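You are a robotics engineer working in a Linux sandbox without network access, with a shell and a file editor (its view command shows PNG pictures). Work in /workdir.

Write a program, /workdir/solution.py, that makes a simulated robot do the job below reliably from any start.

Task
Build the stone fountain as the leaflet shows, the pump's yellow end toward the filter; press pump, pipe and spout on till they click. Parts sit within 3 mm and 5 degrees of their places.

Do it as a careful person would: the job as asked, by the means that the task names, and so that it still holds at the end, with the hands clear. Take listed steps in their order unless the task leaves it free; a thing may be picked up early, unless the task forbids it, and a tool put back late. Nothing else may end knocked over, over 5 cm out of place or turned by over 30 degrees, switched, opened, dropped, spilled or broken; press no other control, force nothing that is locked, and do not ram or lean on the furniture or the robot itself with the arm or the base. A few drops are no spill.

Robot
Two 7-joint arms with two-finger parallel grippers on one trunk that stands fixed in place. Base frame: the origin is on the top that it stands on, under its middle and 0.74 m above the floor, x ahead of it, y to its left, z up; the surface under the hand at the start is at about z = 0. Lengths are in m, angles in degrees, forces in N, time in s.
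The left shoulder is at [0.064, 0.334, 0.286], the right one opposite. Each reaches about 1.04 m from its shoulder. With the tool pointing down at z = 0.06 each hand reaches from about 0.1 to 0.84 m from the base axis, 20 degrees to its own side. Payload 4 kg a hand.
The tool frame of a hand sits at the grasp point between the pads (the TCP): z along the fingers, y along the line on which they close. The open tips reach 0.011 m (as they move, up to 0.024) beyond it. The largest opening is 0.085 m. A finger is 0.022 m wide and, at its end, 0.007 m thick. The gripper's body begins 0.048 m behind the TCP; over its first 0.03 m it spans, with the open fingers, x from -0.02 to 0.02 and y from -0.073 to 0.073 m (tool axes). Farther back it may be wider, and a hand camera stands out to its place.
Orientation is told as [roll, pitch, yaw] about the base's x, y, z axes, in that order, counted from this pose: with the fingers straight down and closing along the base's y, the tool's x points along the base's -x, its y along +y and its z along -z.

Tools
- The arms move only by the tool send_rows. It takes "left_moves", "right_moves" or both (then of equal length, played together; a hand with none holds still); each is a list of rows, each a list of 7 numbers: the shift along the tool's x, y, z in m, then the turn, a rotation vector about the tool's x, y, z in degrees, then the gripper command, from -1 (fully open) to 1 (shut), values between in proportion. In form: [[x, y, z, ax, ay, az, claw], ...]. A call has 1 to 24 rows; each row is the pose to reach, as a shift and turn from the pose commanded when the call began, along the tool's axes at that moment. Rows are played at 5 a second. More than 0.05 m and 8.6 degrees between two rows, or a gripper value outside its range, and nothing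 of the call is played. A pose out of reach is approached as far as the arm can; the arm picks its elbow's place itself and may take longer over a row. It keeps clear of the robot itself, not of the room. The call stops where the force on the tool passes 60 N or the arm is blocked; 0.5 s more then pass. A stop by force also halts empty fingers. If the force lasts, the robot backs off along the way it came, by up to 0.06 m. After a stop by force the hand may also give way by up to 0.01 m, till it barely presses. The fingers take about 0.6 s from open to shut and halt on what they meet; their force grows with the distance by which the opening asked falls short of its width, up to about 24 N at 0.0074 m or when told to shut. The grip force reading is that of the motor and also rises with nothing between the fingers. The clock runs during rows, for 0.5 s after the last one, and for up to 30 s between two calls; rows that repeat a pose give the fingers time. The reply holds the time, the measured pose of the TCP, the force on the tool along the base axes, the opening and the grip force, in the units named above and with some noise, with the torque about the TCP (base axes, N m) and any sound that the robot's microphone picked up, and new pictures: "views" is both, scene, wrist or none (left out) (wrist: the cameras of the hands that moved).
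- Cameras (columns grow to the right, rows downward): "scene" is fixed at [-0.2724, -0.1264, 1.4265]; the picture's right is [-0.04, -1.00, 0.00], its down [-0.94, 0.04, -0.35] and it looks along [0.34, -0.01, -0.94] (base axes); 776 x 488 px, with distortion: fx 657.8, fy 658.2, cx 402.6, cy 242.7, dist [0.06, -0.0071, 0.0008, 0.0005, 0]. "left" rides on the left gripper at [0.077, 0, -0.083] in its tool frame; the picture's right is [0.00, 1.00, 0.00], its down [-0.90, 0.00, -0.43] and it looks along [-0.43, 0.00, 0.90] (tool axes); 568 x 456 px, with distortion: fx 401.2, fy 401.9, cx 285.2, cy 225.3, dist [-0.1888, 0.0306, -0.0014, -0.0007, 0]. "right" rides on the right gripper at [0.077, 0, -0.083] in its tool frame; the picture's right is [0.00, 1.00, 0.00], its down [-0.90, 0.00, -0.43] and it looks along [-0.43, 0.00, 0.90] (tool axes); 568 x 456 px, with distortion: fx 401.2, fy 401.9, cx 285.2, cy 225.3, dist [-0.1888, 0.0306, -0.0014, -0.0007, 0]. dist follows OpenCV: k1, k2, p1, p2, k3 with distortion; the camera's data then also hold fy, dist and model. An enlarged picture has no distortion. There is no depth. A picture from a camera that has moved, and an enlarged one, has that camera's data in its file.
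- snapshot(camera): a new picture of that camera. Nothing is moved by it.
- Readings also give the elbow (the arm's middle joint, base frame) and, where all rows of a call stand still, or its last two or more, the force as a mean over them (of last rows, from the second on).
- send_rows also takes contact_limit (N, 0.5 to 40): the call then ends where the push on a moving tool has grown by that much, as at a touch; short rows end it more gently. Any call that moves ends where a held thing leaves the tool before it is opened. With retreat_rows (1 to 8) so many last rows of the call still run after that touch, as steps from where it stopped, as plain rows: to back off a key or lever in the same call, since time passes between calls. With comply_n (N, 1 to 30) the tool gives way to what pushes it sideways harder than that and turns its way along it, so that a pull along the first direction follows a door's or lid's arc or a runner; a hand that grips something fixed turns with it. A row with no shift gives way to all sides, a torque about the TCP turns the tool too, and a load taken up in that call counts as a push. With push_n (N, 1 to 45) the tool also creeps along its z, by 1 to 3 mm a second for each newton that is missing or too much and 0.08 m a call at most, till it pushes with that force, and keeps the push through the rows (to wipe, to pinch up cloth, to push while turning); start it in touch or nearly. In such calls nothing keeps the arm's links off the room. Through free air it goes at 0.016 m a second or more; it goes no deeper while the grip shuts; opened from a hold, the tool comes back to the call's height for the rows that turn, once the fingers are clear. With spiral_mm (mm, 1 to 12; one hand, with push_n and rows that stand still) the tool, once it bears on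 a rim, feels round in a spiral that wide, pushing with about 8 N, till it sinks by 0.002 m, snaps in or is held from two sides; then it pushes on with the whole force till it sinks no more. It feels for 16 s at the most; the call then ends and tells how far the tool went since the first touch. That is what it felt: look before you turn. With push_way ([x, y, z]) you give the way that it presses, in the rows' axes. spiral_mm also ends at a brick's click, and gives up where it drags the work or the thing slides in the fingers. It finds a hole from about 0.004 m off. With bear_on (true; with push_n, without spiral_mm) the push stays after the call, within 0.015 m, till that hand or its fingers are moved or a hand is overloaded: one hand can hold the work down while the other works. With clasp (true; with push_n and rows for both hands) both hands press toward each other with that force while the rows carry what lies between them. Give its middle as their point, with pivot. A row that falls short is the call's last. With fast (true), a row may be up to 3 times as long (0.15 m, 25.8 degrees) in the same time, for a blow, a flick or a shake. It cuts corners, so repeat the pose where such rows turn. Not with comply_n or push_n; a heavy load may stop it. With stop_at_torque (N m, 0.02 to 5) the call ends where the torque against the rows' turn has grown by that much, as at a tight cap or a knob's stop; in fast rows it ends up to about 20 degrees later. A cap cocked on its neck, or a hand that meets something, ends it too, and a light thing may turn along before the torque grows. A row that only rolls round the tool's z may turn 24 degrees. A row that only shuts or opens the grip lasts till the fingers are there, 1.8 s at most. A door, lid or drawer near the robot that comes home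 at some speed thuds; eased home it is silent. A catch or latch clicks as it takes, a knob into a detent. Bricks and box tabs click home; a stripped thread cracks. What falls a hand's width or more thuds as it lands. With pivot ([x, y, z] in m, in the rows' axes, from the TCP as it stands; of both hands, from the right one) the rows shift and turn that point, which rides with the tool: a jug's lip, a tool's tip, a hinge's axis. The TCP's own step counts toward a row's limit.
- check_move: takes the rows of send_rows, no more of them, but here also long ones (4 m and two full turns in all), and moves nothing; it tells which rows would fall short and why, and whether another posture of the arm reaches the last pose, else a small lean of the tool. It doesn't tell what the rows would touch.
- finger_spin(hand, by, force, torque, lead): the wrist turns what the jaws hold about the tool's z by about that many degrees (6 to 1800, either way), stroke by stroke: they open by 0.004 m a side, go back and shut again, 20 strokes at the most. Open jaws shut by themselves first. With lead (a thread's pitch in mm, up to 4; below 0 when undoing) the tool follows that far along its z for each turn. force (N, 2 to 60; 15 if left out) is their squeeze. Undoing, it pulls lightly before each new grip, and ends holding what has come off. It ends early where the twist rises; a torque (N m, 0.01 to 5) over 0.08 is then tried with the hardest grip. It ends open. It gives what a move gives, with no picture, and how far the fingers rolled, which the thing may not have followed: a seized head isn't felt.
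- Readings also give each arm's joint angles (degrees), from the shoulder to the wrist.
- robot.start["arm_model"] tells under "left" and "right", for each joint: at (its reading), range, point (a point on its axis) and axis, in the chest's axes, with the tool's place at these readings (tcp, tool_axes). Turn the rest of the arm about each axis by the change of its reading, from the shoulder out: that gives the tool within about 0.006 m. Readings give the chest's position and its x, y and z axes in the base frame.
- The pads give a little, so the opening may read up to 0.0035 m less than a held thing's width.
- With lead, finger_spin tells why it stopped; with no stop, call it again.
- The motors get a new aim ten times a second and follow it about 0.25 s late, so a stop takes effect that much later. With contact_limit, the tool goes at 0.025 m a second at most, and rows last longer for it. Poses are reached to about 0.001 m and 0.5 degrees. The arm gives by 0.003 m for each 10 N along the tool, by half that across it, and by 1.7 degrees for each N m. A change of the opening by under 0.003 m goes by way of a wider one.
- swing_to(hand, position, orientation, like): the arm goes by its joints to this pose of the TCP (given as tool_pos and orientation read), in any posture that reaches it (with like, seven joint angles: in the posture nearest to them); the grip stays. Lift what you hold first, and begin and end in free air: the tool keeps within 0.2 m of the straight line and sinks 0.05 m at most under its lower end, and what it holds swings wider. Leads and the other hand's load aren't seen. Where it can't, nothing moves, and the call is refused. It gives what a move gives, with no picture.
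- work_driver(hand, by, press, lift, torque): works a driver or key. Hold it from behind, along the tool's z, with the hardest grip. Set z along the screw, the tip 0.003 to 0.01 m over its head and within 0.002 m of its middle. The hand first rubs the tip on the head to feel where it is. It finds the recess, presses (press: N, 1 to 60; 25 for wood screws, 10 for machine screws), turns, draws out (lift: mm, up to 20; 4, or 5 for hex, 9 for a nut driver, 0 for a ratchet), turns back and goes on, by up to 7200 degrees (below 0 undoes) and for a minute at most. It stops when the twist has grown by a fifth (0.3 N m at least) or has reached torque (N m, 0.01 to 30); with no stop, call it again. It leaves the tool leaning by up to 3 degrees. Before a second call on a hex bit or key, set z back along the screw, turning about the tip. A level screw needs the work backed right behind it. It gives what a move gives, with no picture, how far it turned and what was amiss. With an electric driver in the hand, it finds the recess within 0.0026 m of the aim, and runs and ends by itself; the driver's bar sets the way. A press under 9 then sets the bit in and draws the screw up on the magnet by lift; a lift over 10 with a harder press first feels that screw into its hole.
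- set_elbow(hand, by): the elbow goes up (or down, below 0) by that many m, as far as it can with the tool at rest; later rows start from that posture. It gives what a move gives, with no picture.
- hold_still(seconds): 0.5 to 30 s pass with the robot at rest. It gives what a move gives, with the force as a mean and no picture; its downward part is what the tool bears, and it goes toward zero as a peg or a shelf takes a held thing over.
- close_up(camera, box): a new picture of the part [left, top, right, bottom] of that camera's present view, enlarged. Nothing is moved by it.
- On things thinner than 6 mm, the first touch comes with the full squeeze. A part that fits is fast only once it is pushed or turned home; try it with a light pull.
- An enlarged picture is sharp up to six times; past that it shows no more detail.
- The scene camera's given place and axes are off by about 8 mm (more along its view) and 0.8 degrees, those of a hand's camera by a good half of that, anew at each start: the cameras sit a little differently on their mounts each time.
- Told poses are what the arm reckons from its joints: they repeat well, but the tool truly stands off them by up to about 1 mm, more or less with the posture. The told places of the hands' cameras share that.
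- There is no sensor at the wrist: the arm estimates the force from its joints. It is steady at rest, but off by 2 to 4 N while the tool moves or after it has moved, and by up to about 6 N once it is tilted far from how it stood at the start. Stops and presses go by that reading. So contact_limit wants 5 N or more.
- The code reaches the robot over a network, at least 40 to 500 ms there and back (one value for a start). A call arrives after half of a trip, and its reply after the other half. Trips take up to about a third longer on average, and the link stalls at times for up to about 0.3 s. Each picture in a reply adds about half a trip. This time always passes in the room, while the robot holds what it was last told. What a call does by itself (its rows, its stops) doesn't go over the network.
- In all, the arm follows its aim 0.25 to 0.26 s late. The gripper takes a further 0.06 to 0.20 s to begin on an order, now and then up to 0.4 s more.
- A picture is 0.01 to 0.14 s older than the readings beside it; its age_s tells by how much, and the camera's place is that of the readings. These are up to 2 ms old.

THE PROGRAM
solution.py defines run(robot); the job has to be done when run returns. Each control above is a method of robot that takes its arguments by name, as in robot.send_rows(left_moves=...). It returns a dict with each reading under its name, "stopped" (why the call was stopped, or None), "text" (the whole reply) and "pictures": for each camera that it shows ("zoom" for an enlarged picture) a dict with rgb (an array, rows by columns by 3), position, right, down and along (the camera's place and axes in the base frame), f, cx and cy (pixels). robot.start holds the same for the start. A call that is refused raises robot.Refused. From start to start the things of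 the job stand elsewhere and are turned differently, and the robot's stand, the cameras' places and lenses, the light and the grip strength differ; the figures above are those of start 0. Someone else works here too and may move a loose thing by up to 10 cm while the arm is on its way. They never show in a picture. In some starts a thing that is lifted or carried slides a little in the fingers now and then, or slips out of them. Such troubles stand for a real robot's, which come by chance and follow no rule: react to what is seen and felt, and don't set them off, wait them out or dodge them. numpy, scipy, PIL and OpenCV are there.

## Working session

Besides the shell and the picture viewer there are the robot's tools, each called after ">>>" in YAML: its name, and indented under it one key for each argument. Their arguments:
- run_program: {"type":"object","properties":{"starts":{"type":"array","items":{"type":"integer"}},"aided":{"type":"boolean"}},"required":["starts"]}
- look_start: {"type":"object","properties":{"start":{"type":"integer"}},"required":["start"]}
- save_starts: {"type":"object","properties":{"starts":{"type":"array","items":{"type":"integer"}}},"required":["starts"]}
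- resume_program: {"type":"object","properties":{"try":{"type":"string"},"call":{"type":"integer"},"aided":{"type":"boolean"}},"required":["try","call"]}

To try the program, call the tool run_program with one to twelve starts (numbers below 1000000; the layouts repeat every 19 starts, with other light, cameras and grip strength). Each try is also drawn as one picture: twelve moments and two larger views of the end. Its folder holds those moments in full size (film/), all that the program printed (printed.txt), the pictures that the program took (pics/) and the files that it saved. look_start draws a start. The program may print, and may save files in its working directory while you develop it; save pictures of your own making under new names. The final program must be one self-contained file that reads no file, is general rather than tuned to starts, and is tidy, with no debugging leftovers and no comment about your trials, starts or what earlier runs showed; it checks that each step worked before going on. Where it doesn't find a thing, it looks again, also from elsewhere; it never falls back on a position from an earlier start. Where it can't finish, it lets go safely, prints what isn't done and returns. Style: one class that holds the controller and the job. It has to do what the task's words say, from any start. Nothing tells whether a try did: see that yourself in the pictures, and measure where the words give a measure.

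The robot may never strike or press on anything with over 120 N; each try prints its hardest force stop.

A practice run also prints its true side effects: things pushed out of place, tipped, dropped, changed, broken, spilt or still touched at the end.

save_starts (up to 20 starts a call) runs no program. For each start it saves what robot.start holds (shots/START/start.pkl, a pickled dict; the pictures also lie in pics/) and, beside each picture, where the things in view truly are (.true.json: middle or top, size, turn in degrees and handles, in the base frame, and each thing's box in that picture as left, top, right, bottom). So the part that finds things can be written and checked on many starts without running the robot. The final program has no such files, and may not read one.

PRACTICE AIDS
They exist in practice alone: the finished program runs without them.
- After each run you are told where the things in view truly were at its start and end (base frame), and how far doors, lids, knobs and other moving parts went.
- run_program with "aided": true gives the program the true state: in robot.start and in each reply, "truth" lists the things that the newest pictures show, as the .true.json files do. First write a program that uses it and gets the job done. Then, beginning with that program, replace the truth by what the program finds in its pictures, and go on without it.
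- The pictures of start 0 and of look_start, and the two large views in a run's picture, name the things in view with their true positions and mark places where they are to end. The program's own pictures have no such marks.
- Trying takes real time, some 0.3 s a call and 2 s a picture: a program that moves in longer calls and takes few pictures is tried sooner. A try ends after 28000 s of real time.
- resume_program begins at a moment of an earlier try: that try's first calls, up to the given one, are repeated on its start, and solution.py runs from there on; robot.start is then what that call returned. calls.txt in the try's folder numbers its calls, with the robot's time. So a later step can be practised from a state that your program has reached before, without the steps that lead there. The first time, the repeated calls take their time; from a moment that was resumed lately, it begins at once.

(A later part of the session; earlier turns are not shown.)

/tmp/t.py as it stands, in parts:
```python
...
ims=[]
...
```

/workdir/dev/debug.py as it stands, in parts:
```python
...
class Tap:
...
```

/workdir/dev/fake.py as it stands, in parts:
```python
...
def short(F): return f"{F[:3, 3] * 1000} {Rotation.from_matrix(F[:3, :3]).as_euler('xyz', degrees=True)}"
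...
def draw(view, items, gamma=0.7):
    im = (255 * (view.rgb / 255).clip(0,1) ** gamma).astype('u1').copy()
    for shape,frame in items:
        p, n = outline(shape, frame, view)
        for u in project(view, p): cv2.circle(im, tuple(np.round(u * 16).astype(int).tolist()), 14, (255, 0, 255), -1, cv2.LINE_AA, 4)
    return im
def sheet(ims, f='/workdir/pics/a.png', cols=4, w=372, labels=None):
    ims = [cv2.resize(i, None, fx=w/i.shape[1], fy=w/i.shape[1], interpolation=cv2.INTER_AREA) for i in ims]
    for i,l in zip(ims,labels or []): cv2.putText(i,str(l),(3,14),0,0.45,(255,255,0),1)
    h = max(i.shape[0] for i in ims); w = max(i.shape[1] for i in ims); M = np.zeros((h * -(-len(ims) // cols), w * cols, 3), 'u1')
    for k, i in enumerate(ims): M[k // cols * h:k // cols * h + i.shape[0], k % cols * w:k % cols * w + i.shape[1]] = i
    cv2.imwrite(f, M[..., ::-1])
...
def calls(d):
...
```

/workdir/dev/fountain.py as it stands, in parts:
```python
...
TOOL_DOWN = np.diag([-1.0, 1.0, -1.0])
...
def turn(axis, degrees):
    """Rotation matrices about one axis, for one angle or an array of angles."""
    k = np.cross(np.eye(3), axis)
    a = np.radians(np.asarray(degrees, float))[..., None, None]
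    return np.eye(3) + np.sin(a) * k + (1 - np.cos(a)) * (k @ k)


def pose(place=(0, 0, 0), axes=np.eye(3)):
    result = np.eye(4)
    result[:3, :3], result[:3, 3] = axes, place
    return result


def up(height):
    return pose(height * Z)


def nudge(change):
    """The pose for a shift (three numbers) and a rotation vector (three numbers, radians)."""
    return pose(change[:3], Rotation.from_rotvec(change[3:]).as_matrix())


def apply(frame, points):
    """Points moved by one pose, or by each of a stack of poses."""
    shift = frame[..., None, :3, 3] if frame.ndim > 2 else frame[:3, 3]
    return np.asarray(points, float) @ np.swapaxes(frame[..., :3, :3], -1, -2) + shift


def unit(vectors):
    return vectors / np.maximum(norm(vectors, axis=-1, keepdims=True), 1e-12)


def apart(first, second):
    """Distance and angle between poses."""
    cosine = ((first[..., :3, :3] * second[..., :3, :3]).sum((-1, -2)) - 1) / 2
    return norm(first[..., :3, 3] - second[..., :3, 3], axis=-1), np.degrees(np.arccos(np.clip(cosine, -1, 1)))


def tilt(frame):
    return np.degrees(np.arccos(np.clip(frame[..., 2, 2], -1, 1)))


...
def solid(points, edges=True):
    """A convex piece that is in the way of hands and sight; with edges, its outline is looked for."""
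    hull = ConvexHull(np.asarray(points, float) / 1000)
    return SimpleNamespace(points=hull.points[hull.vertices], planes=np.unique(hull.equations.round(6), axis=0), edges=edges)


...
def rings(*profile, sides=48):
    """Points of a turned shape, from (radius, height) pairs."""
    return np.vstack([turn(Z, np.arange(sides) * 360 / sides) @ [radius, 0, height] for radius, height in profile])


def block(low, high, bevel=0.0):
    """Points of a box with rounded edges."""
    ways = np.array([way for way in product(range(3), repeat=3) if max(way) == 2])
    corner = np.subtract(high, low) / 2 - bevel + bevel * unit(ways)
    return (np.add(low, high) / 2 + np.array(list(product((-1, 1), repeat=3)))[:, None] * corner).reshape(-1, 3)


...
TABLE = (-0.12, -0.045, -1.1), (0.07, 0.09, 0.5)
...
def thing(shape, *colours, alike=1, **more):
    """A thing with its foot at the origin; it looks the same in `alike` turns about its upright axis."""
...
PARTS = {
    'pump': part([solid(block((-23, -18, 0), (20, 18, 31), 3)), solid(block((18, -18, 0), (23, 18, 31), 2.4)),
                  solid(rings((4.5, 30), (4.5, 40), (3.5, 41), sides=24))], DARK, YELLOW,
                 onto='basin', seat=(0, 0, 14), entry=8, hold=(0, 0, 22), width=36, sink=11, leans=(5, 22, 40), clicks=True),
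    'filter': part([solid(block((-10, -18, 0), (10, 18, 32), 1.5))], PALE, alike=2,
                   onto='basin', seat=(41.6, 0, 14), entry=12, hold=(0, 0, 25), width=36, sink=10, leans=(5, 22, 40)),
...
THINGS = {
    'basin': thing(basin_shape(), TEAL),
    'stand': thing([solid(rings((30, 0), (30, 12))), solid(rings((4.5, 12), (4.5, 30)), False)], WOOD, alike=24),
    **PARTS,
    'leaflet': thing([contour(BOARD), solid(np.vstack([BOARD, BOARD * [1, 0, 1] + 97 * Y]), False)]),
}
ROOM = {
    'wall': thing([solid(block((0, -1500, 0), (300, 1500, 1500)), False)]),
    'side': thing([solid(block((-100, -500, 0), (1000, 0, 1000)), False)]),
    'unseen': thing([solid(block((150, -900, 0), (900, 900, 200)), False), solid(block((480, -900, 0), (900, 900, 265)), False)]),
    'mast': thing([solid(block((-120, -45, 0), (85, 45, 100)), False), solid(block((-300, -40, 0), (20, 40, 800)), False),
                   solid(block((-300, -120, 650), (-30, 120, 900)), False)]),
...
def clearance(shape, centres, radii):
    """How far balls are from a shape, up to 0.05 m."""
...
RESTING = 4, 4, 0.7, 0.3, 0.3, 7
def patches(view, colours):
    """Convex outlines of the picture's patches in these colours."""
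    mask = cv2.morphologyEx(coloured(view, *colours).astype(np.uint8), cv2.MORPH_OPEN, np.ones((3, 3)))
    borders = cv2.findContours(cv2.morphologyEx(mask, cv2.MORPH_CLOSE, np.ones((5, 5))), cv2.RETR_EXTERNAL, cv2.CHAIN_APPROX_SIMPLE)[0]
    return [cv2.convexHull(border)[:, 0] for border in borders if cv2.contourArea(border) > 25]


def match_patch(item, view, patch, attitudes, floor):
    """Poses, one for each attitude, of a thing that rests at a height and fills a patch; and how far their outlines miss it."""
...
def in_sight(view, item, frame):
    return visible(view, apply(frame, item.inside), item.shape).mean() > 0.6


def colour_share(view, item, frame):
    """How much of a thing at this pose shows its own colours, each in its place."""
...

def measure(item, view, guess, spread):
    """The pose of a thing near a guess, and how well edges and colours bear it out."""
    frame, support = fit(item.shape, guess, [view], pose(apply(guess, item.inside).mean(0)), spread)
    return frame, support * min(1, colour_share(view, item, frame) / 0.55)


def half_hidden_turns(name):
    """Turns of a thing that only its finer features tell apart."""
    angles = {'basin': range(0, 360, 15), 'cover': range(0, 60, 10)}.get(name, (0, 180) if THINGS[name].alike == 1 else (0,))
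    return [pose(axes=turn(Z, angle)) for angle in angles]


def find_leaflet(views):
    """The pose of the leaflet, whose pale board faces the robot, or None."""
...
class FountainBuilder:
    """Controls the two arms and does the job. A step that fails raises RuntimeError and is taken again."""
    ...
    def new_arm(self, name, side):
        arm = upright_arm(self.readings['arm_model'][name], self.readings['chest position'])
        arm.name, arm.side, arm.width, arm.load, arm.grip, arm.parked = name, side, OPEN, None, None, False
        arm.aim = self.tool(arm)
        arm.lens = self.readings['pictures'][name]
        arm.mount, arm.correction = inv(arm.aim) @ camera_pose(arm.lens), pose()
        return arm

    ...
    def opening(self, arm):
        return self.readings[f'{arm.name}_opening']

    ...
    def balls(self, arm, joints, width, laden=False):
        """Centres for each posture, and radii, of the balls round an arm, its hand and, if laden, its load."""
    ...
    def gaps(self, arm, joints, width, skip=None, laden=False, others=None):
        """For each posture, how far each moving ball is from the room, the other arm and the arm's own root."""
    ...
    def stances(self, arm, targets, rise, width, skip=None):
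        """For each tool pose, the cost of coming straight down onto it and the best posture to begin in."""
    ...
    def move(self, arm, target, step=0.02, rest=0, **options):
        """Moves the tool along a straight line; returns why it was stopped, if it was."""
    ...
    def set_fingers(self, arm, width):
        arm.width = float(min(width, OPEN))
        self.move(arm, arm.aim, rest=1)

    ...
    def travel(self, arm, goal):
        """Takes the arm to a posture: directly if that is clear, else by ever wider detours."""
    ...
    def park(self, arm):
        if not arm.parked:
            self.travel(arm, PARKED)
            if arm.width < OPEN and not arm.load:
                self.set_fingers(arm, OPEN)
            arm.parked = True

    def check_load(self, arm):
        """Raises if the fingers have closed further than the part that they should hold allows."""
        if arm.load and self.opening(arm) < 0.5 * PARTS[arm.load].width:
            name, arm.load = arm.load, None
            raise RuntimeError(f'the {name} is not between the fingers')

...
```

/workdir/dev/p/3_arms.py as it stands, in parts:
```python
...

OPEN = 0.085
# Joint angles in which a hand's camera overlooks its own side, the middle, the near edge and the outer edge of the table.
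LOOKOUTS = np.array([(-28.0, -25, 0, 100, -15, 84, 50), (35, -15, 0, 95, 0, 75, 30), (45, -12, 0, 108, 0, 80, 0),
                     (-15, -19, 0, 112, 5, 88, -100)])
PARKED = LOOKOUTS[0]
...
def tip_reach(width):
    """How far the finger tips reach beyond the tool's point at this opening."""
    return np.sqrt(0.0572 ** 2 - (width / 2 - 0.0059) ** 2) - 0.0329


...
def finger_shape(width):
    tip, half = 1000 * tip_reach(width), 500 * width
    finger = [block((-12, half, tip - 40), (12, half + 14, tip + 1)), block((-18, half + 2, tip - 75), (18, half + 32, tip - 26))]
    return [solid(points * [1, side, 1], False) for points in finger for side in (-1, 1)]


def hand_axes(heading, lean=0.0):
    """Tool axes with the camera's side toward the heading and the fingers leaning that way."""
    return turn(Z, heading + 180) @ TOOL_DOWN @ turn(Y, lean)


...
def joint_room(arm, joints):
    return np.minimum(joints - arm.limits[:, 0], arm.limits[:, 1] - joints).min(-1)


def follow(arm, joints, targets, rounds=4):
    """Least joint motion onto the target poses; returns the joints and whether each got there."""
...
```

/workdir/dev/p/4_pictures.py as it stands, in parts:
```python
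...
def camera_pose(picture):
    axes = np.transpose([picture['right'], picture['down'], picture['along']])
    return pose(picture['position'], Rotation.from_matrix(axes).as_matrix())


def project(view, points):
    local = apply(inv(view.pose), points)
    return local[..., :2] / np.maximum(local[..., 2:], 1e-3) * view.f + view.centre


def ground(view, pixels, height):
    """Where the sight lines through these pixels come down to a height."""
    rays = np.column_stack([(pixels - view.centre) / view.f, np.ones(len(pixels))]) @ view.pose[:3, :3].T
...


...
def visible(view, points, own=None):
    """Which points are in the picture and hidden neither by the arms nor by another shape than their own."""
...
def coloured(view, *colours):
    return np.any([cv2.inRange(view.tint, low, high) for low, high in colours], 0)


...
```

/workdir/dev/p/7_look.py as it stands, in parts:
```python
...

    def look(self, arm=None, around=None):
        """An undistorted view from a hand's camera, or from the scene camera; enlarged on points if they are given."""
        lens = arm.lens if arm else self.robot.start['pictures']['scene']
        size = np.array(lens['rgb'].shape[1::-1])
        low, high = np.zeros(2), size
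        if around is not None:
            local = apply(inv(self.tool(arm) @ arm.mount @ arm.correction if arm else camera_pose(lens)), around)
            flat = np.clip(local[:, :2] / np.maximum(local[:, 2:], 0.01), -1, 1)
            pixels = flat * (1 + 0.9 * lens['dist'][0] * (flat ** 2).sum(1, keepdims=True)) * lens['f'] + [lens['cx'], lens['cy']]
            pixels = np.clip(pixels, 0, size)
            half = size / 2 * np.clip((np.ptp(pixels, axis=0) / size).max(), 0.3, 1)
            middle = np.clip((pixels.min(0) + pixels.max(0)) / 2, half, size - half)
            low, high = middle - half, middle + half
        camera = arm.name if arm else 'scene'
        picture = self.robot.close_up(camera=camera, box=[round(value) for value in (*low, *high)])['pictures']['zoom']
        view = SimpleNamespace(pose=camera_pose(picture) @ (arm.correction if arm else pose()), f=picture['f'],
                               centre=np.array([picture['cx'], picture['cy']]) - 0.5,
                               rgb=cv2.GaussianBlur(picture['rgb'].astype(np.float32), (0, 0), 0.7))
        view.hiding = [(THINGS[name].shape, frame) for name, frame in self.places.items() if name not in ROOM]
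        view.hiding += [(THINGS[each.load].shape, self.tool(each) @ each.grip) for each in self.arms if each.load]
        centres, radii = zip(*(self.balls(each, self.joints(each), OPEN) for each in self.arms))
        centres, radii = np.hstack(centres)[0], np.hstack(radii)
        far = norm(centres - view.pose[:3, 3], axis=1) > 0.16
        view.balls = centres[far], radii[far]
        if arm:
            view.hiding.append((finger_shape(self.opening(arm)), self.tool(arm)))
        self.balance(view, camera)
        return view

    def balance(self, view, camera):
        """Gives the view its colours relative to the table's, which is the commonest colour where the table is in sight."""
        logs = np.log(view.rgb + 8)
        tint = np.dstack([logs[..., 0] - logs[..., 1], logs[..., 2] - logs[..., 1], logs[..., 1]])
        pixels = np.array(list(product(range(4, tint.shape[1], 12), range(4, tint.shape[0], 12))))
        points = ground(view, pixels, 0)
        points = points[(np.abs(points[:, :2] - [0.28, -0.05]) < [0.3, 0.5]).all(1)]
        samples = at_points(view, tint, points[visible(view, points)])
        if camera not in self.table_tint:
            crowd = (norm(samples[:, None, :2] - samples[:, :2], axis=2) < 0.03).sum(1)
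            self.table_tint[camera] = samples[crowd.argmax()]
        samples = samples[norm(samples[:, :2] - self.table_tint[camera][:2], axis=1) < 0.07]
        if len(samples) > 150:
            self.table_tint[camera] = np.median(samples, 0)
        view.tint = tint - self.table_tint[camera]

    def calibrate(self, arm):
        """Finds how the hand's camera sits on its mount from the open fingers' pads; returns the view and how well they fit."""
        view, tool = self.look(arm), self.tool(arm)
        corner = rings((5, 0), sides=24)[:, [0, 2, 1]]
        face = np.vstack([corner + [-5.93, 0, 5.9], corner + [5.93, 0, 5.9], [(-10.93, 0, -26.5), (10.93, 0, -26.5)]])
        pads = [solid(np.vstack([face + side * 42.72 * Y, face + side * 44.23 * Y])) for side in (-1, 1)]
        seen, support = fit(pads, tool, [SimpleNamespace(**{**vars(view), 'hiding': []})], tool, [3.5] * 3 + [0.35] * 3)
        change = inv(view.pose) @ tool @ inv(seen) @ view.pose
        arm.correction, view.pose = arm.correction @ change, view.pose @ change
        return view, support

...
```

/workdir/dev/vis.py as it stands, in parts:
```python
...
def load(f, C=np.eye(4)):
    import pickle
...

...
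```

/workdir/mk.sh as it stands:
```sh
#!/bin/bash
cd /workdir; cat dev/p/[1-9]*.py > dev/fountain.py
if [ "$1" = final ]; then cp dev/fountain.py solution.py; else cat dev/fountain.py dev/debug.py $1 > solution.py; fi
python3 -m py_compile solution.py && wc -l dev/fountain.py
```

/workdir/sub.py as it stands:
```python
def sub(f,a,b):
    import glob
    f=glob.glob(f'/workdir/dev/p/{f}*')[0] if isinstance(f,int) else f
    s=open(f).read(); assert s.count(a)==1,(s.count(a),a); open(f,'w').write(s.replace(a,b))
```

View /workdir/pics/a.png

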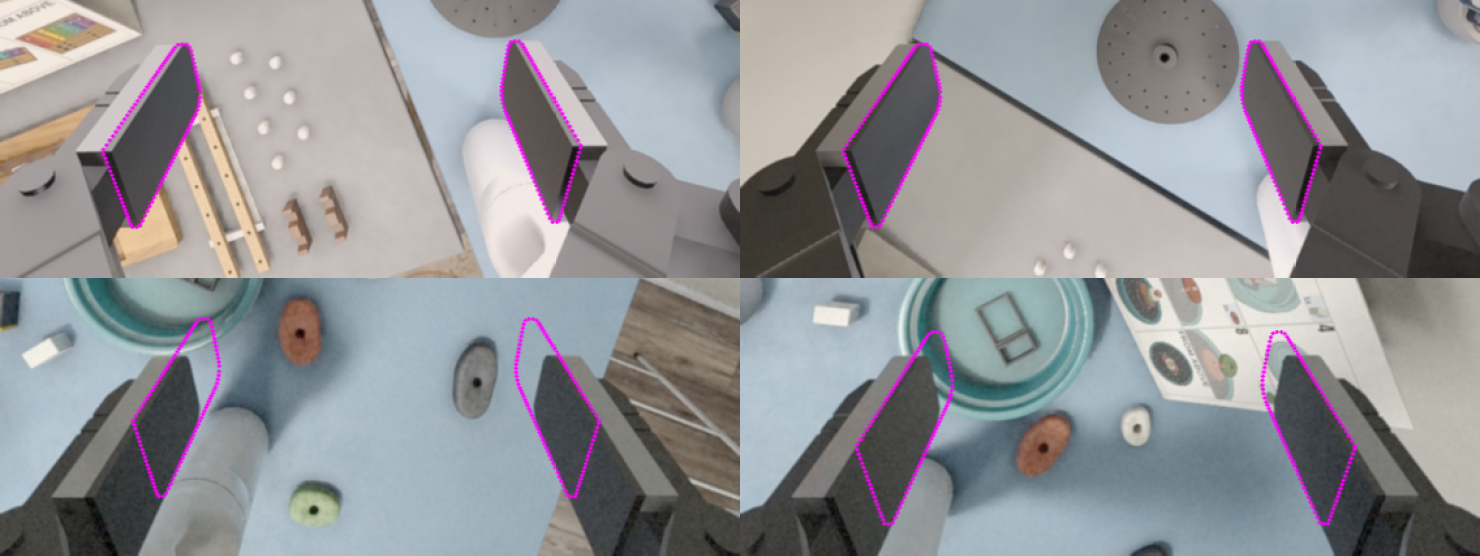

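```bash
cd /workdir && python3 - <<'E'
import sys; sys.path.insert(0,'/workdir')
from sub import sub
sub(6,"arm.mount, arm.correction = inv(arm.aim) @ camera_pose(arm.lens), pose()","arm.mount = inv(arm.aim) @ camera_pose(arm.lens)")
sub(3,'''def hand_axes(heading, lean=0.0):
    """Tool axes with the camera's side toward the heading and the fingers leaning that way."""
    return turn(Z, heading + 180) @ TOOL_DOWN @ turn(Y, lean)
''','''def pad_shape():
    """The rubber pads of the open fingers."""
    corner = rings((5, 0), sides=24)[:, [0, 2, 1]]
    face = np.vstack([corner + [-5.93, 0, 5.9], corner + [5.93, 0, 5.9], [(-10.93, 0, -26.5), (10.93, 0, -26.5)]])
    return [solid(np.vstack([face + side * 42.72 * Y, face + side * 44.23 * Y])) for side in (-1, 1)]


def lean_of(tool):
    """How far the fingers lean from straight down toward the camera's side."""
    return np.degrees(np.arctan2(tool[..., 2, 0], -tool[..., 2, 2]))


def grips(item, frame):
    """Tool poses that take hold of a part where it lies."""
    point, found = apply(frame, item.hold), []
    sink = min(item.sink, point[2] - apply(frame, item.hull)[:, 2].min() - 0.003)
    for closing in rings((1, 0), sides=24 if item.alike > 2 else 2)[:, [1, 0, 2]] @ frame[:3, :3].T:
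        if abs(closing[2]) < 0.3:
            down = unit(closing * closing[2] - Z)
            for lean in range(8, 46, 7):
                axes = np.column_stack([np.cross(closing, down), closing, down]) @ turn(Y, lean)
                sine, cosine = np.sin(np.radians(lean)), np.cos(np.radians(lean))
                aside = -0.007 * sine
                depth = 0.005 + (sink - 0.005 - (0.006 - abs(aside)) * abs(sine)) / cosine
                found.append(pose(point - axes @ [aside, 0, tip_reach(item.width) - depth], axes))
    return np.reshape(found, (-1, 4, 4))
''')
sub(5,'''def measure(item, view, guess, spread):
    """The pose of a thing near a guess, and how well edges and colours bear it out."""
    frame, support = fit(item.shape, guess, [view], pose(apply(guess, item.inside).mean(0)), spread)
    return frame, support * min(1, colour_share(view, item, frame) / 0.55)
''','''def measure(item, view, guesses, spread):
    """The pose of a thing near one of the guesses, and how well edges and colours bear it out."""
    fits = [fit(item.shape, guess, [view], pose(apply(guess, item.inside).mean(0)), spread) for guess in guesses]
    return best_of((frame, support * min(1, colour_share(view, item, frame) / 0.55)) for frame, support in fits)


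def best_of(fits):
    return max(fits, key=lambda each: each[1], default=(None, 0.0))
''')
s=open('dev/p/7_look.py').read()
s=s.replace("self.tool(arm) @ arm.mount @ arm.correction if arm else camera_pose(lens)","eye").replace("camera_pose(picture) @ (arm.correction if arm else pose())","eye")
s=s.replace("        size = np.array(lens","        eye = self.tool(arm) @ arm.mount if arm else camera_pose(lens)\n        size = np.array(lens")
s=s[:s.index("    def calibrate")]+'''    def calibrate(self, arm, views):
        """Finds from the open fingers' pads how the hand's camera sits on its mount, and corrects its views."""
        pads = pad_shape()
        local = [SimpleNamespace(**{**vars(view), 'pose': arm.mount, 'hiding': [], 'balls': (np.zeros((0, 3)), 0)}) for view in views]
        seen, _ = best_of(fit(pads, up(shift), local, pose(), [4] * 3 + [0.35] * 3) for shift in (-0.014, -0.007, 0, 0.007, 0.014))
        seen, support = fit(pads, pose(seen[:3, 3]), local, pose(), [1] * 3 + [0.5] * 3)
        if support > 0.65:
            change = inv(arm.mount) @ inv(seen) @ arm.mount
            arm.mount = arm.mount @ change
            for view in views:
                view.pose = view.pose @ change
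        return support > 0.65

    def is_vacant(self, name, frame):
        """Whether a thing could be at this pose: within the work area, and where nothing else is."""
        middle = apply(frame, THINGS[name].inside).mean(0, keepdims=True)
        return (-0.08 < middle[0, 0] < 0.8 and -0.85 < middle[0, 1] < 0.62
                and all(norm(middle[0, :2] - arm.points[0, :2]) > 0.055 for arm in self.arms)
                and all(clearance(THINGS[other].shape, apply(inv(place), middle), 0) > 0
                        for other, place in self.places.items() if other not in (name, 'side', 'pipe')))

    def spot(self, name, view):
        """The pose and score of a thing whose place is not known, from the patch of its colour that fits it best."""
        item, guesses = THINGS[name], []
        for patch in patches(view, item.colours):
            frames, misses = match_patch(item, view, patch, turn(Z, np.arange(0, 180 / item.alike, 7.5)), 0)
            guess = frames[misses.argmin()]
            if misses.min() < 0.3 and self.is_vacant(name, guess) and in_sight(view, item, guess):
                guesses += list(guess @ half_hidden_turns(name))
        return measure(item, view, guesses, RESTING)

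    def survey(self, view, wanted=None):
        """Brings the places of the loose things up to date with a view; a thing that has gone from its place is forgotten."""
        names = ['basin', 'stand', *PARTS]
        for name in names:
            known = self.places.get(name)
            if known is not None and (name == wanted or (name not in self.built and in_sight(view, THINGS[name], known))):
                guesses = known @ half_hidden_turns(name) if name == wanted else [known]
                self.places[name], score = measure(THINGS[name], view, guesses, RESTING)
                if score < 0.45:
                    del self.places[name]
        found = {name: self.spot(name, view) for name in names if name not in self.places and name != 'pipe'}
        for name, (frame, score) in sorted(found.items(), key=lambda each: -each[1][1]):
            if score > 0.58 and self.is_vacant(name, frame):
                self.places[name] = frame
        if 'stand' in self.places and 'pipe' not in self.places:
            frame, score = measure(THINGS['pipe'], view, [up(0.012) @ self.places['stand']], RESTING)
            if score > 0.58:
                self.places['pipe'] = frame

    def search(self, names):
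        """Looks from one place after another till these things are found."""
        for lookout, arm in product(LOOKOUTS[[1, 2, 0, 3]], sorted(self.arms, key=lambda arm: arm.parked)):
            if all(name in self.places for name in names):
                return
            self.park(self.other(arm))
            self.travel(arm, lookout)
            self.survey(self.look(arm))
        for arm in self.arms:
            self.park(arm)
        for x, y in product((0.1, 0.45), (-0.5, -0.1, 0.3)):
            if not all(name in self.places for name in names):
                known = dict(self.places)
                self.survey(self.look(around=rings((0.25, 0), sides=8) + [x, y, 0]))
                self.places.update(known)

    def get_ready(self):
        """Calibrates the hands' cameras, finds the leaflet and the table's end, and takes stock of the things."""
        views = []
        for arm in self.arms[::-1]:
            self.park(self.other(arm))
            own = []
            for lookout in LOOKOUTS:
                self.travel(arm, lookout)
                own.append(self.look(arm))
                if len(own) >= 3 and self.calibrate(arm, own):
                    break
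            else:
                raise RuntimeError(f'the {arm.name} camera does not show its fingers')
            views += own
        self.take_stock(views)
        self.search(['basin', *PARTS])

    def take_stock(self, views):
        leaflet = find_leaflet(views)
        if leaflet is None:
            raise RuntimeError('the leaflet is not to be seen')
        del self.places['unseen']
        table = np.vstack([ground(view, np.argwhere(ndimage.binary_erosion(coloured(view, TABLE), iterations=4))[::20, ::-1], 0)
                           for view in views])
        self.places.update(leaflet=leaflet, wall=pose((leaflet[0, 3] + 0.11) * X), side=pose(np.percentile(table[:, 1], 0.2) * Y))
        for view in views:
            view.hiding += [(THINGS[name].shape, frame) for name, frame in self.places.items() if name not in ROOM]
            self.survey(view)

'''; open('dev/p/7_look.py','w').write(s)
sub(5,"    return [pose(axes=turn(Z, angle)) for angle in angles]","    return yaws(angles)")
sub(1,"def nudge(","def yaws(angles):\n    return np.array([pose(axes=turn(Z, angle)) for angle in angles])\n\n\ndef level(frame):\n    \"\"\"The upright pose with the same place and heading.\"\"\"\n    return pose(frame[:3, 3], turn(Z, np.degrees(np.arctan2(frame[1, 0] - frame[0, 1], frame[0, 0] + frame[1, 1]))))\n\n\ndef nudge(")
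E
cat > dev/p/8_job.py <<'E'
    # Taking a part

    def seats(self, name):
        """All poses that count as a part's place in the fountain."""
        item = PARTS[name]
        return level(self.places[item.onto]) @ item.seat @ yaws(np.arange(item.alike) * 360 / item.alike)

    def deliveries(self, arm, name, tools):
        """Costs and postures for putting a part in with each of these tool poses."""
        item = PARTS[name]
        least, best, most = item.leans
        _, first, again = np.unique(tools.round(4).reshape(-1, 16), axis=0, return_index=True, return_inverse=True)
        costs, tops = self.stances(arm, tools[first], max(item.entry + 0.035, HOVER), item.width + PLAY, name)
        lean = lean_of(tools)
        return costs[again] + ((lean - best) / 15) ** 2 + np.abs(lean - lean.clip(least, most)), tops[again]

    def plan(self, name):
        """The arm, grip and posture that serve best both for taking a part and for putting it in."""
        item, frame, plans = PARTS[name], self.places[name], []
        for arm in self.arms:
            tools = grips(item, frame)
            costs, tops = self.stances(arm, tools, HOVER, item.width + PLAY, name)
            tools, tops, costs = (values[np.isfinite(costs)] for values in (tools, tops, costs))
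            if len(tools):
                ends = self.seats(name)[:, None] @ inv(frame) @ tools
                end_costs, end_tops = self.deliveries(arm, name, ends.reshape(-1, 4, 4))
                way = np.abs(end_tops.reshape(len(ends), -1, 7) - tops).max(2)
                costs = (costs + end_costs.reshape(len(ends), -1) + way / 100).min(0)
                plans.append(SimpleNamespace(cost=costs.min(), arm=arm, tool=tools[costs.argmin()], joints=tops[costs.argmin()]))
        plans = [plan for plan in plans if np.isfinite(plan.cost)]
        if not plans:
            raise RuntimeError(f'no hand can take the {name} and put it in')
        return min(plans, key=lambda plan: plan.cost)

    def approach(self, name):
        """Brings a hand over a part and looks at it there, till the part is where the plan has it."""
        for _ in range(5):
            self.search([name])
            if name not in self.places:
                raise RuntimeError(f'the {name} is not to be found')
            planned, plan = self.places[name], self.plan(name)
            self.park(self.other(plan.arm))
            self.travel(plan.arm, plan.joints)
            self.set_fingers(plan.arm, OPEN)
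            self.survey(self.look(plan.arm), name)
            if name in self.places and np.less(apart(planned, self.places[name]), (0.012, 40)).all():
                plan.tool = self.places[name] @ inv(planned) @ plan.tool
                if self.can_reach(plan.arm, plan.tool, PARTS[name].width + PLAY, name):
                    return plan
        raise RuntimeError(f'the hand does not get at the {name}')

    def pick(self, name):
        item, plan = PARTS[name], self.approach(name)
        arm = plan.arm
        arm.width = item.width + PLAY
        stopped = self.move(arm, up(0.035) @ plan.tool, contact_limit=10) or self.move(arm, plan.tool, rest=1, contact_limit=8)
        if stopped and apart(self.tool(arm), plan.tool)[0] > 0.003:
            raise RuntimeError(f'the hand met something on its way down to the {name}')
        arm.grip = inv(self.tool(arm)) @ self.places.pop(name)
        self.set_fingers(arm, 0)
        arm.load = name
        self.check_load(arm)
        if self.move(arm, up(HOVER) @ plan.tool, step=0.01):
            raise RuntimeError(f'the {name} does not come up')
        self.check_load(arm)
        self.measure_load(arm)
        return arm

    def measure_load(self, arm):
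        """Sees how the part sits in the fingers now."""
        item, tool = PARTS[arm.load], self.tool(arm)
        guess = tool @ arm.grip
        view = self.look(arm, apply(guess, block(item.hull.min(0) - 0.004, item.hull.max(0) + 0.004)))
        about = pose(apply(guess, item.hold), tool[:3, :3])
        frame, support = fit(item.shape, guess, [view], about, (1, 1, 1, 0.5, 1, 1.5))
        slid, slid_support = fit(item.shape, guess, [view], about, (4, 1, 4, 1, 6, 3))
        if slid_support > support + 0.05:
            frame, support = slid, slid_support
        if support < 0.35:
            raise RuntimeError(f'the {arm.load} sits askew in the fingers')
        arm.grip = inv(tool) @ frame

    # Putting a part in

    def sight(self, arm, name, tool):
        """Measures the thing that a part goes onto, from two sides of the tool pose that will put it there."""
        item = PARTS[name]
        base, known = THINGS[item.onto], self.places[item.onto]
        size = {'basin': 0.03, 'pump': 0.025, 'pipe': 0.009}[item.onto]
        mouth = apply(known @ item.seat, rings((size, item.entry), sides=24))
        over = up(item.entry + 0.025) @ tool
        shifts = [shift for shift in rings((0.02, 0), (0.04, 0), (0.06, 0), sides=8)
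                  if self.can_reach(arm, pose(shift) @ over, arm.width, margin=0.008)]
        if not shifts:
            raise RuntimeError(f'there is no room to look at the {item.onto}')
        shown = [visible(self.outlook(arm, pose(shift) @ over), mouth, base.shape).mean() - 2 * norm(shift) for shift in shifts]
        pair = max(product(range(len(shifts)), repeat=2),
                   key=lambda pair: shown[pair[0]] + shown[pair[1]] + 10 * min(norm(shifts[pair[0]] - shifts[pair[1]]), 0.08))
        views = []
        for k in pair:
            self.carry(arm, pose(shifts[k]) @ over)
            views.append(self.look(arm, np.vstack([mouth + offset for offset in rings((0.012, 0), sides=4)])))
        about, turning = pose(mouth.mean(0)), 0.01 if base.alike > 2 else 2.5
        frame, support = fit(base.shape, known, views, about, (3, 3, 2, 0.2, 0.2, turning))
        if support < 0.4:
            raise RuntimeError(f'the {item.onto} is not where it was')
        for each in self.built:
            self.places[each] = level(frame @ inv(known) @ about) @ inv(about) @ self.places[each]

    def carry(self, arm, target, **options):
        stopped = self.move(arm, target, step=0.015, rest=1, **options)
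        self.check_load(arm)
        return stopped

    def go_over_seat(self, arm, name, grip):
        """Travels to above a part's place; returns which of its like places the arm chose."""
        costs, tops = self.deliveries(arm, name, self.seats(name) @ inv(grip))
        if np.isinf(costs.min()):
            raise RuntimeError(f'the {name} cannot be put in as it is held')
        self.travel(arm, tops[costs.argmin()])
        return costs.argmin()

    def insert(self, arm, name):
        item = PARTS[name]
        choice = self.go_over_seat(arm, name, arm.grip)
        if name != 'cover':
            self.sight(arm, name, self.seats(name)[choice] @ inv(arm.grip))
        seat = self.seats(name)[choice]
        self.carry(arm, up(item.entry + 0.018) @ seat @ inv(arm.grip))
        self.measure_load(arm)
        home, trim = seat @ inv(arm.grip), np.zeros(3)
        for height in (0.011, 0.007, 0.003):
            wanted = up(item.entry + height) @ home
            self.carry(arm, pose(trim) @ wanted, contact_limit=8)
            trim += 0.8 * (wanted - self.tool(arm))[:3, 3]
        self.clicked = False
        self.carry(arm, pose(trim) @ up(-0.003) @ home, contact_limit=8)
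        print('   height', (self.tool(arm) - home)[:3, 3] * 1000, self.clicked)
        if (self.tool(arm) - home)[2, 3] > item.entry - 0.003:
            self.move(arm, arm.aim, rest=2, push_n=8, spiral_mm=4, push_way=(-arm.aim[2, :3]).tolist())
            print('   spiral', (self.tool(arm) - home)[:3, 3] * 1000, self.clicked, self.readings['text'][-400:])
            self.carry(arm, up(home[2, 3] - arm.aim[2, 3] - 0.003) @ arm.aim, contact_limit=8)
        if item.clicks and not self.clicked:
            self.carry(arm, up(-0.012) @ arm.aim, contact_limit=15)
        print('   height', (self.tool(arm) - home)[:3, 3] * 1000, self.clicked)
        self.let_go(arm)

    def let_go(self, arm):
        name, arm.load = arm.load, None
        self.places[name] = self.tool(arm) @ arm.grip
        self.set_fingers(arm, PARTS[name].width + PLAY)
        self.move(arm, up(0.04) @ arm.aim, step=0.01)
        arm.width = OPEN
        self.move(arm, up(0.03) @ arm.aim, rest=2)

    def inspect(self, arm, name):
        item, known = PARTS[name], self.places[name]
        view = self.look(arm, apply(known, block(item.hull.min(0) - 0.01, item.hull.max(0) + 0.01)))
        frame, score = measure(item, view, [known], (2, 2, 1, 1, 1, 4))
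        print('   inspect', name, score, short(inv(self.seats(name)[apart(self.seats(name), frame)[1].argmin()]) @ frame))
        self.places[name] = self.seats(name)[0]

    def build(self):
        self.get_ready()
        for name in PARTS:
            if name == 'cover':
                plan = self.plan(name)
                grip = inv(plan.tool) @ self.places[name]
                self.park(self.other(plan.arm))
                self.sight(plan.arm, name, self.seats(name)[self.go_over_seat(plan.arm, name, grip)] @ inv(grip))
            arm = self.pick(name)
            self.insert(arm, name)
            self.inspect(arm, name)
            self.built.append(name)
        for arm in self.arms:
            self.park(arm)


def run(robot):
    FountainBuilder(robot).build()
E
python3 - <<'E'
import sys; sys.path.insert(0,'/workdir')
from sub import sub
sub(3,"OPEN = 0.085\n","OPEN = 0.085\nPLAY = 0.014   # how much wider than a part the fingers open beside it\nHOVER = 0.08   # the height above a grip from which a hand looks and comes down\n")
sub(6,"    # Moves\n",'''    def can_reach(self, arm, target, width, skip=None, margin=0.0):
        """Whether the tool can go from where it is straight to a pose."""
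        joints, start = [self.joints(arm)], self.tool(arm)
        change = inv(start) @ target
        change = np.append(change[:3, 3], Rotation.from_matrix(change[:3, :3]).as_rotvec())
        for share in (0.25, 0.5, 0.75, 1):
            joints, there = follow(arm, joints, start @ nudge(share * change))
            if not there[0] or joint_room(arm, joints)[0] < 2 or self.gaps(arm, joints, width, skip, True).min() < margin:
                return False
        return True

    # Moves
''')
s=open('dev/p/7_look.py').read()
a,b=s.index("    def look("),s.index("    def balance")
s=s[:a]+'''    def outlook(self, arm=None, tool=None):
        """A view without a new picture: where a hand's camera at a tool pose, or the scene camera, looks and what is in its way."""
        lens = arm.lens if arm else self.robot.start['pictures']['scene']
        view = SimpleNamespace(pose=tool @ arm.mount if arm else camera_pose(lens), f=lens['f'], rgb=lens['rgb'],
                               centre=np.array([lens['cx'], lens['cy']]), bulge=lens.get('dist', [0])[0])
        view.hiding = [(THINGS[name].shape, frame) for name, frame in self.places.items() if name not in ROOM]
        if arm:
            view.hiding.append((finger_shape(self.opening(arm)), tool))
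            if arm.load:
                view.hiding.append((THINGS[arm.load].shape, tool @ arm.grip))
        centres, radii = zip(*(self.balls(each, self.joints(each), OPEN) for each in self.arms))
        centres, radii = np.hstack(centres)[0], np.hstack(radii)
        far = norm(centres - view.pose[:3, 3], axis=1) > 0.2
        view.balls = centres[far], radii[far]
        return view

    def look(self, arm=None, around=None):
        """An undistorted view from a hand's camera, or from the scene camera; enlarged on points if they are given."""
        view, camera = (self.outlook(arm, self.tool(arm)), arm.name) if arm else (self.outlook(), 'scene')
        size = np.array(view.rgb.shape[1::-1])
        middle = half = size / 2
        if around is not None:
            flat = np.clip((project(view, around) - view.centre) / view.f, -1, 1)
            pixels = np.clip(flat * (1 + 0.9 * view.bulge * (flat ** 2).sum(1, keepdims=True)) * view.f + view.centre, 0, size)
            half = half * np.clip((np.ptp(pixels, axis=0) / size).max(), 0.3, 1)
            middle = np.clip((pixels.min(0) + pixels.max(0)) / 2, half, size - half)
        box = [round(value) for value in (*(middle - half), *(middle + half))]
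        picture = self.robot.close_up(camera=camera, box=box)['pictures']['zoom']
        view.f, view.centre = picture['f'], np.array([picture['cx'], picture['cy']]) - 0.5
        view.rgb = cv2.GaussianBlur(picture['rgb'].astype(np.float32), (0, 0), 0.7)
        self.balance(view, camera)
        return view

'''+s[b:]; open('dev/p/7_look.py','w').write(s)
E
cat > dev/tail.py <<'E'
_fit = fit
FITS = []
def fit(shape, guess, views, about, spread):
    r = _fit(shape, guess, views, about, spread)
    name = next((n for n, t in THINGS.items() if t.shape is shape), 'pads')
    FITS.append((name, guess, [getattr(v, 'n', 0) for v in views], about, spread, r)); return r
class Dev(FountainBuilder):
    def look(s, arm=None, around=None):
        v = super().look(arm, around); v.n = s.robot.n
        names = {id(t.shape): n for n, t in THINGS.items()}
        s.views[v.n] = (v, dict(why=traceback.extract_stack()[-2].name, hiding=[(names.get(id(sh), sh), F) for sh, F in v.hiding], table=s.table_tint[arm.name if arm else 'scene'],
                                truth={k: t for k, t in s.robot.truth.items() if t['n'] == v.n}, tool=s.tool(arm) if arm else None))
        return v
    def true(s, name, F):
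        t = s.robot.truth.get(name)
        if not t or F is None: return ''
        h = THINGS[name].hull; c = apply(F, (h.min(0) + h.max(0)) / 2 * [0, 0, 1]); a = 360 / THINGS[name].alike
        return f"err {(c - t['centre']) * 1000} yaw {(np.degrees(np.arctan2(F[1, 0], F[0, 0])) - t['yaw'] + a / 2) % a - a / 2:.1f} tilt {tilt(F):.1f}/{t['tilt']} foot {t['foot_top_z'][0]}" + ('' if t['n'] >= s.robot.n - 1 else ' (old)')
    def plan(s, name, *a):
        t = time.process_time(); p = super().plan(name, *a); print('PLAN', name, p.arm.name, f'cost {p.cost:.1f} lean {lean_of(p.tool):.0f}', p.joints.round(), f'{time.process_time() - t:.1f}s'); return p
    def survey(s, view, wanted=None):
        old = dict(s.places); k = len(FITS); super().survey(view, wanted)
        print('SURVEY', view.n, 'lost', [n for n in old if n not in s.places], 'new', [n for n in s.places if n not in old], 'moved', [n for n in old if n in s.places and apart(old[n], s.places[n])[0] > 0.01],
              *([wanted, np.array([f[5][1] for f in FITS[k:] if f[0] == wanted]), s.true(wanted, s.places.get(wanted))] if wanted else []))
    def measure_load(s, arm):
        g = arm.grip; k = len(FITS); n = arm.load
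        try: return super().measure_load(arm)
        finally: print('LOAD', s.robot.n, n, np.array([f[5][1] for f in FITS[k:]]), 'change', short(inv(g) @ arm.grip), s.true(n, s.tool(arm) @ arm.grip))
    def sight(s, arm, name, *a):
        o = PARTS[name].onto; old = s.places[o]
        try: return super().sight(arm, name, *a)
        finally: print('SIGHT', s.robot.n, o, f'{FITS[-1][5][1]:.2f}', 'change', (s.places[o] - old)[:3, 3] * 1000, s.true(o, s.places[o]))
    def calibrate(s, arm, views):
        r = super().calibrate(arm, views); print('CAL', arm.name, f'{FITS[-1][5][1]:.2f}', short(arm.mount)); return r
def run(robot):
    import sys
    out = sys.stdout; sys.stdout = open('log.txt', 'w', buffering=1); tap = Tap(robot); b = Dev(tap); b.views = {}
    try: b.build()
    except Exception: print('EXC', traceback.format_exc()[-700:])
    finally:
        sys.stdout = out
        pickle.dump(({n: dict(d, pose=v.pose, f=v.f, centre=v.centre, balls=v.balls) for n, (v, d) in b.views.items()}, FITS), open('views.pkl', 'wb'))
        print('built', len(b.built) - 1, f'cpu {time.process_time():.0f}', *[l.strip()[:110] for l in open('log.txt') if l[0].islower() or 'Error' in l][:8], sep='; ')
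E
cat >> dev/fake.py <<'E'
def views(d):
    C=calls(d); V,F=pickle.load(open(d+'/views.pkl','rb')); out={}
    for n,v in V.items():
        v=SimpleNamespace(**v); v.n=n; v.rgb=cv2.GaussianBlur(C[n][2]['pictures']['zoom']['rgb'].astype('f4'),(0,0),.7); l=np.log(v.rgb+8)
        v.tint=np.dstack([l[...,0]-l[...,1],l[...,2]-l[...,1],l[...,1]])-v.table; v.hiding=[(THINGS[s].shape if isinstance(s,str) else s,P) for s,P in v.hiding]; out[n]=v
    return out,F
E
cat > show.py <<'E'
"""show.py RUN [view numbers | why-names] : sheet of views with the best fit of each thing."""
import sys,glob; sys.path.insert(0,'/workdir/dev')
from fake import *
V,F=views(glob.glob('/workdir/runs/*'+sys.argv[1])[0]); A=sys.argv[2:]; ims=[]; L=[]
for n,v in V.items():
    if not [a for a in A if a[0]!='-'] or str(n) in A or v.why in A:
        best={}
        for name,g,ns,ab,sp,r in F:
            if n in ns and name!='pads' and r[1]>best.get(name,(0,0.3))[1]: best[name]=r
        ims.append(draw(v,[] if '-raw' in A else [(THINGS[k].shape,r[0]) for k,r in best.items()],0.75)); L.append(f'{n} {v.why}')
c=min(len(ims),2) if len(ims)<3 else 3 if len(ims)<7 else 4 if len(ims)<13 else 6
sheet(ims,cols=c,w=min(568,1440//c),labels=L)
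E
./mk.sh dev/tail.py
```

```text
1099 dev/fountain.py
```

>>> run_program:
  starts: [4]
  aided: true

```text
start 4: the program ran to its end; ended at 92 s after 45 calls; force stops 0; side effects: fountain white is still touched; picture: runs/013_start4/film.png
truly, at the start (base frame, m): fountain basin middle [0.367, -0.086, 0.032], turned -101.0 degrees; filter block middle [0.115, 0.179, 0.016], turned -107.0 degrees; basin cover middle [0.453, 0.337, 0.01], turned 171.0 degrees; large black stone middle [0.422, -0.357, 0.012], turned 92.0 degrees; red stone middle [0.172, -0.224, 0.011], turned 167.0 degrees; green stone middle [0.302, -0.374, 0.01], turned 85.0 degrees; small white stone middle [0.273, -0.273, 0.009], turned 74.0 degrees; cordless pump middle [0.287, 0.261, 0.021], turned -141.0 degrees; copper pipe middle [0.265, 0.096, 0.071], turned 93.0 degrees; copper spout middle [0.483, -0.254, 0.012], turned -38.0 degrees; leaflet middle [0.63, -0.191, 0.133], turned -91.0 degrees; peg stand middle [0.265, 0.096, 0.015], turned 93.0 degrees
truly, at the end (base frame, m): fountain basin middle [0.367, -0.086, 0.032], turned -101.0 degrees; filter block middle [0.115, 0.179, 0.016], turned -107.0 degrees; basin cover middle [0.453, 0.337, 0.01], turned 171.0 degrees; large black stone middle [0.422, -0.357, 0.012], turned 92.0 degrees; red stone middle [0.172, -0.224, 0.011], turned 167.0 degrees; green stone middle [0.302, -0.374, 0.01], turned 85.0 degrees; small white stone middle [0.275, -0.274, 0.009], turned 76.0 degrees; cordless pump middle [0.367, -0.086, 0.035], turned -101.0 degrees; copper pipe middle [0.265, 0.096, 0.071], turned 93.0 degrees; copper spout middle [0.483, -0.254, 0.012], turned -38.0 degrees; leaflet middle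 [0.63, -0.191, 0.133], turned -91.0 degrees; peg stand middle [0.265, 0.096, 0.015], turned 93.0 degrees
built; 1; cpu 11; raise RuntimeError(f'the {name} is not between the fingers'); RuntimeError: the filter is not between the fingers
```

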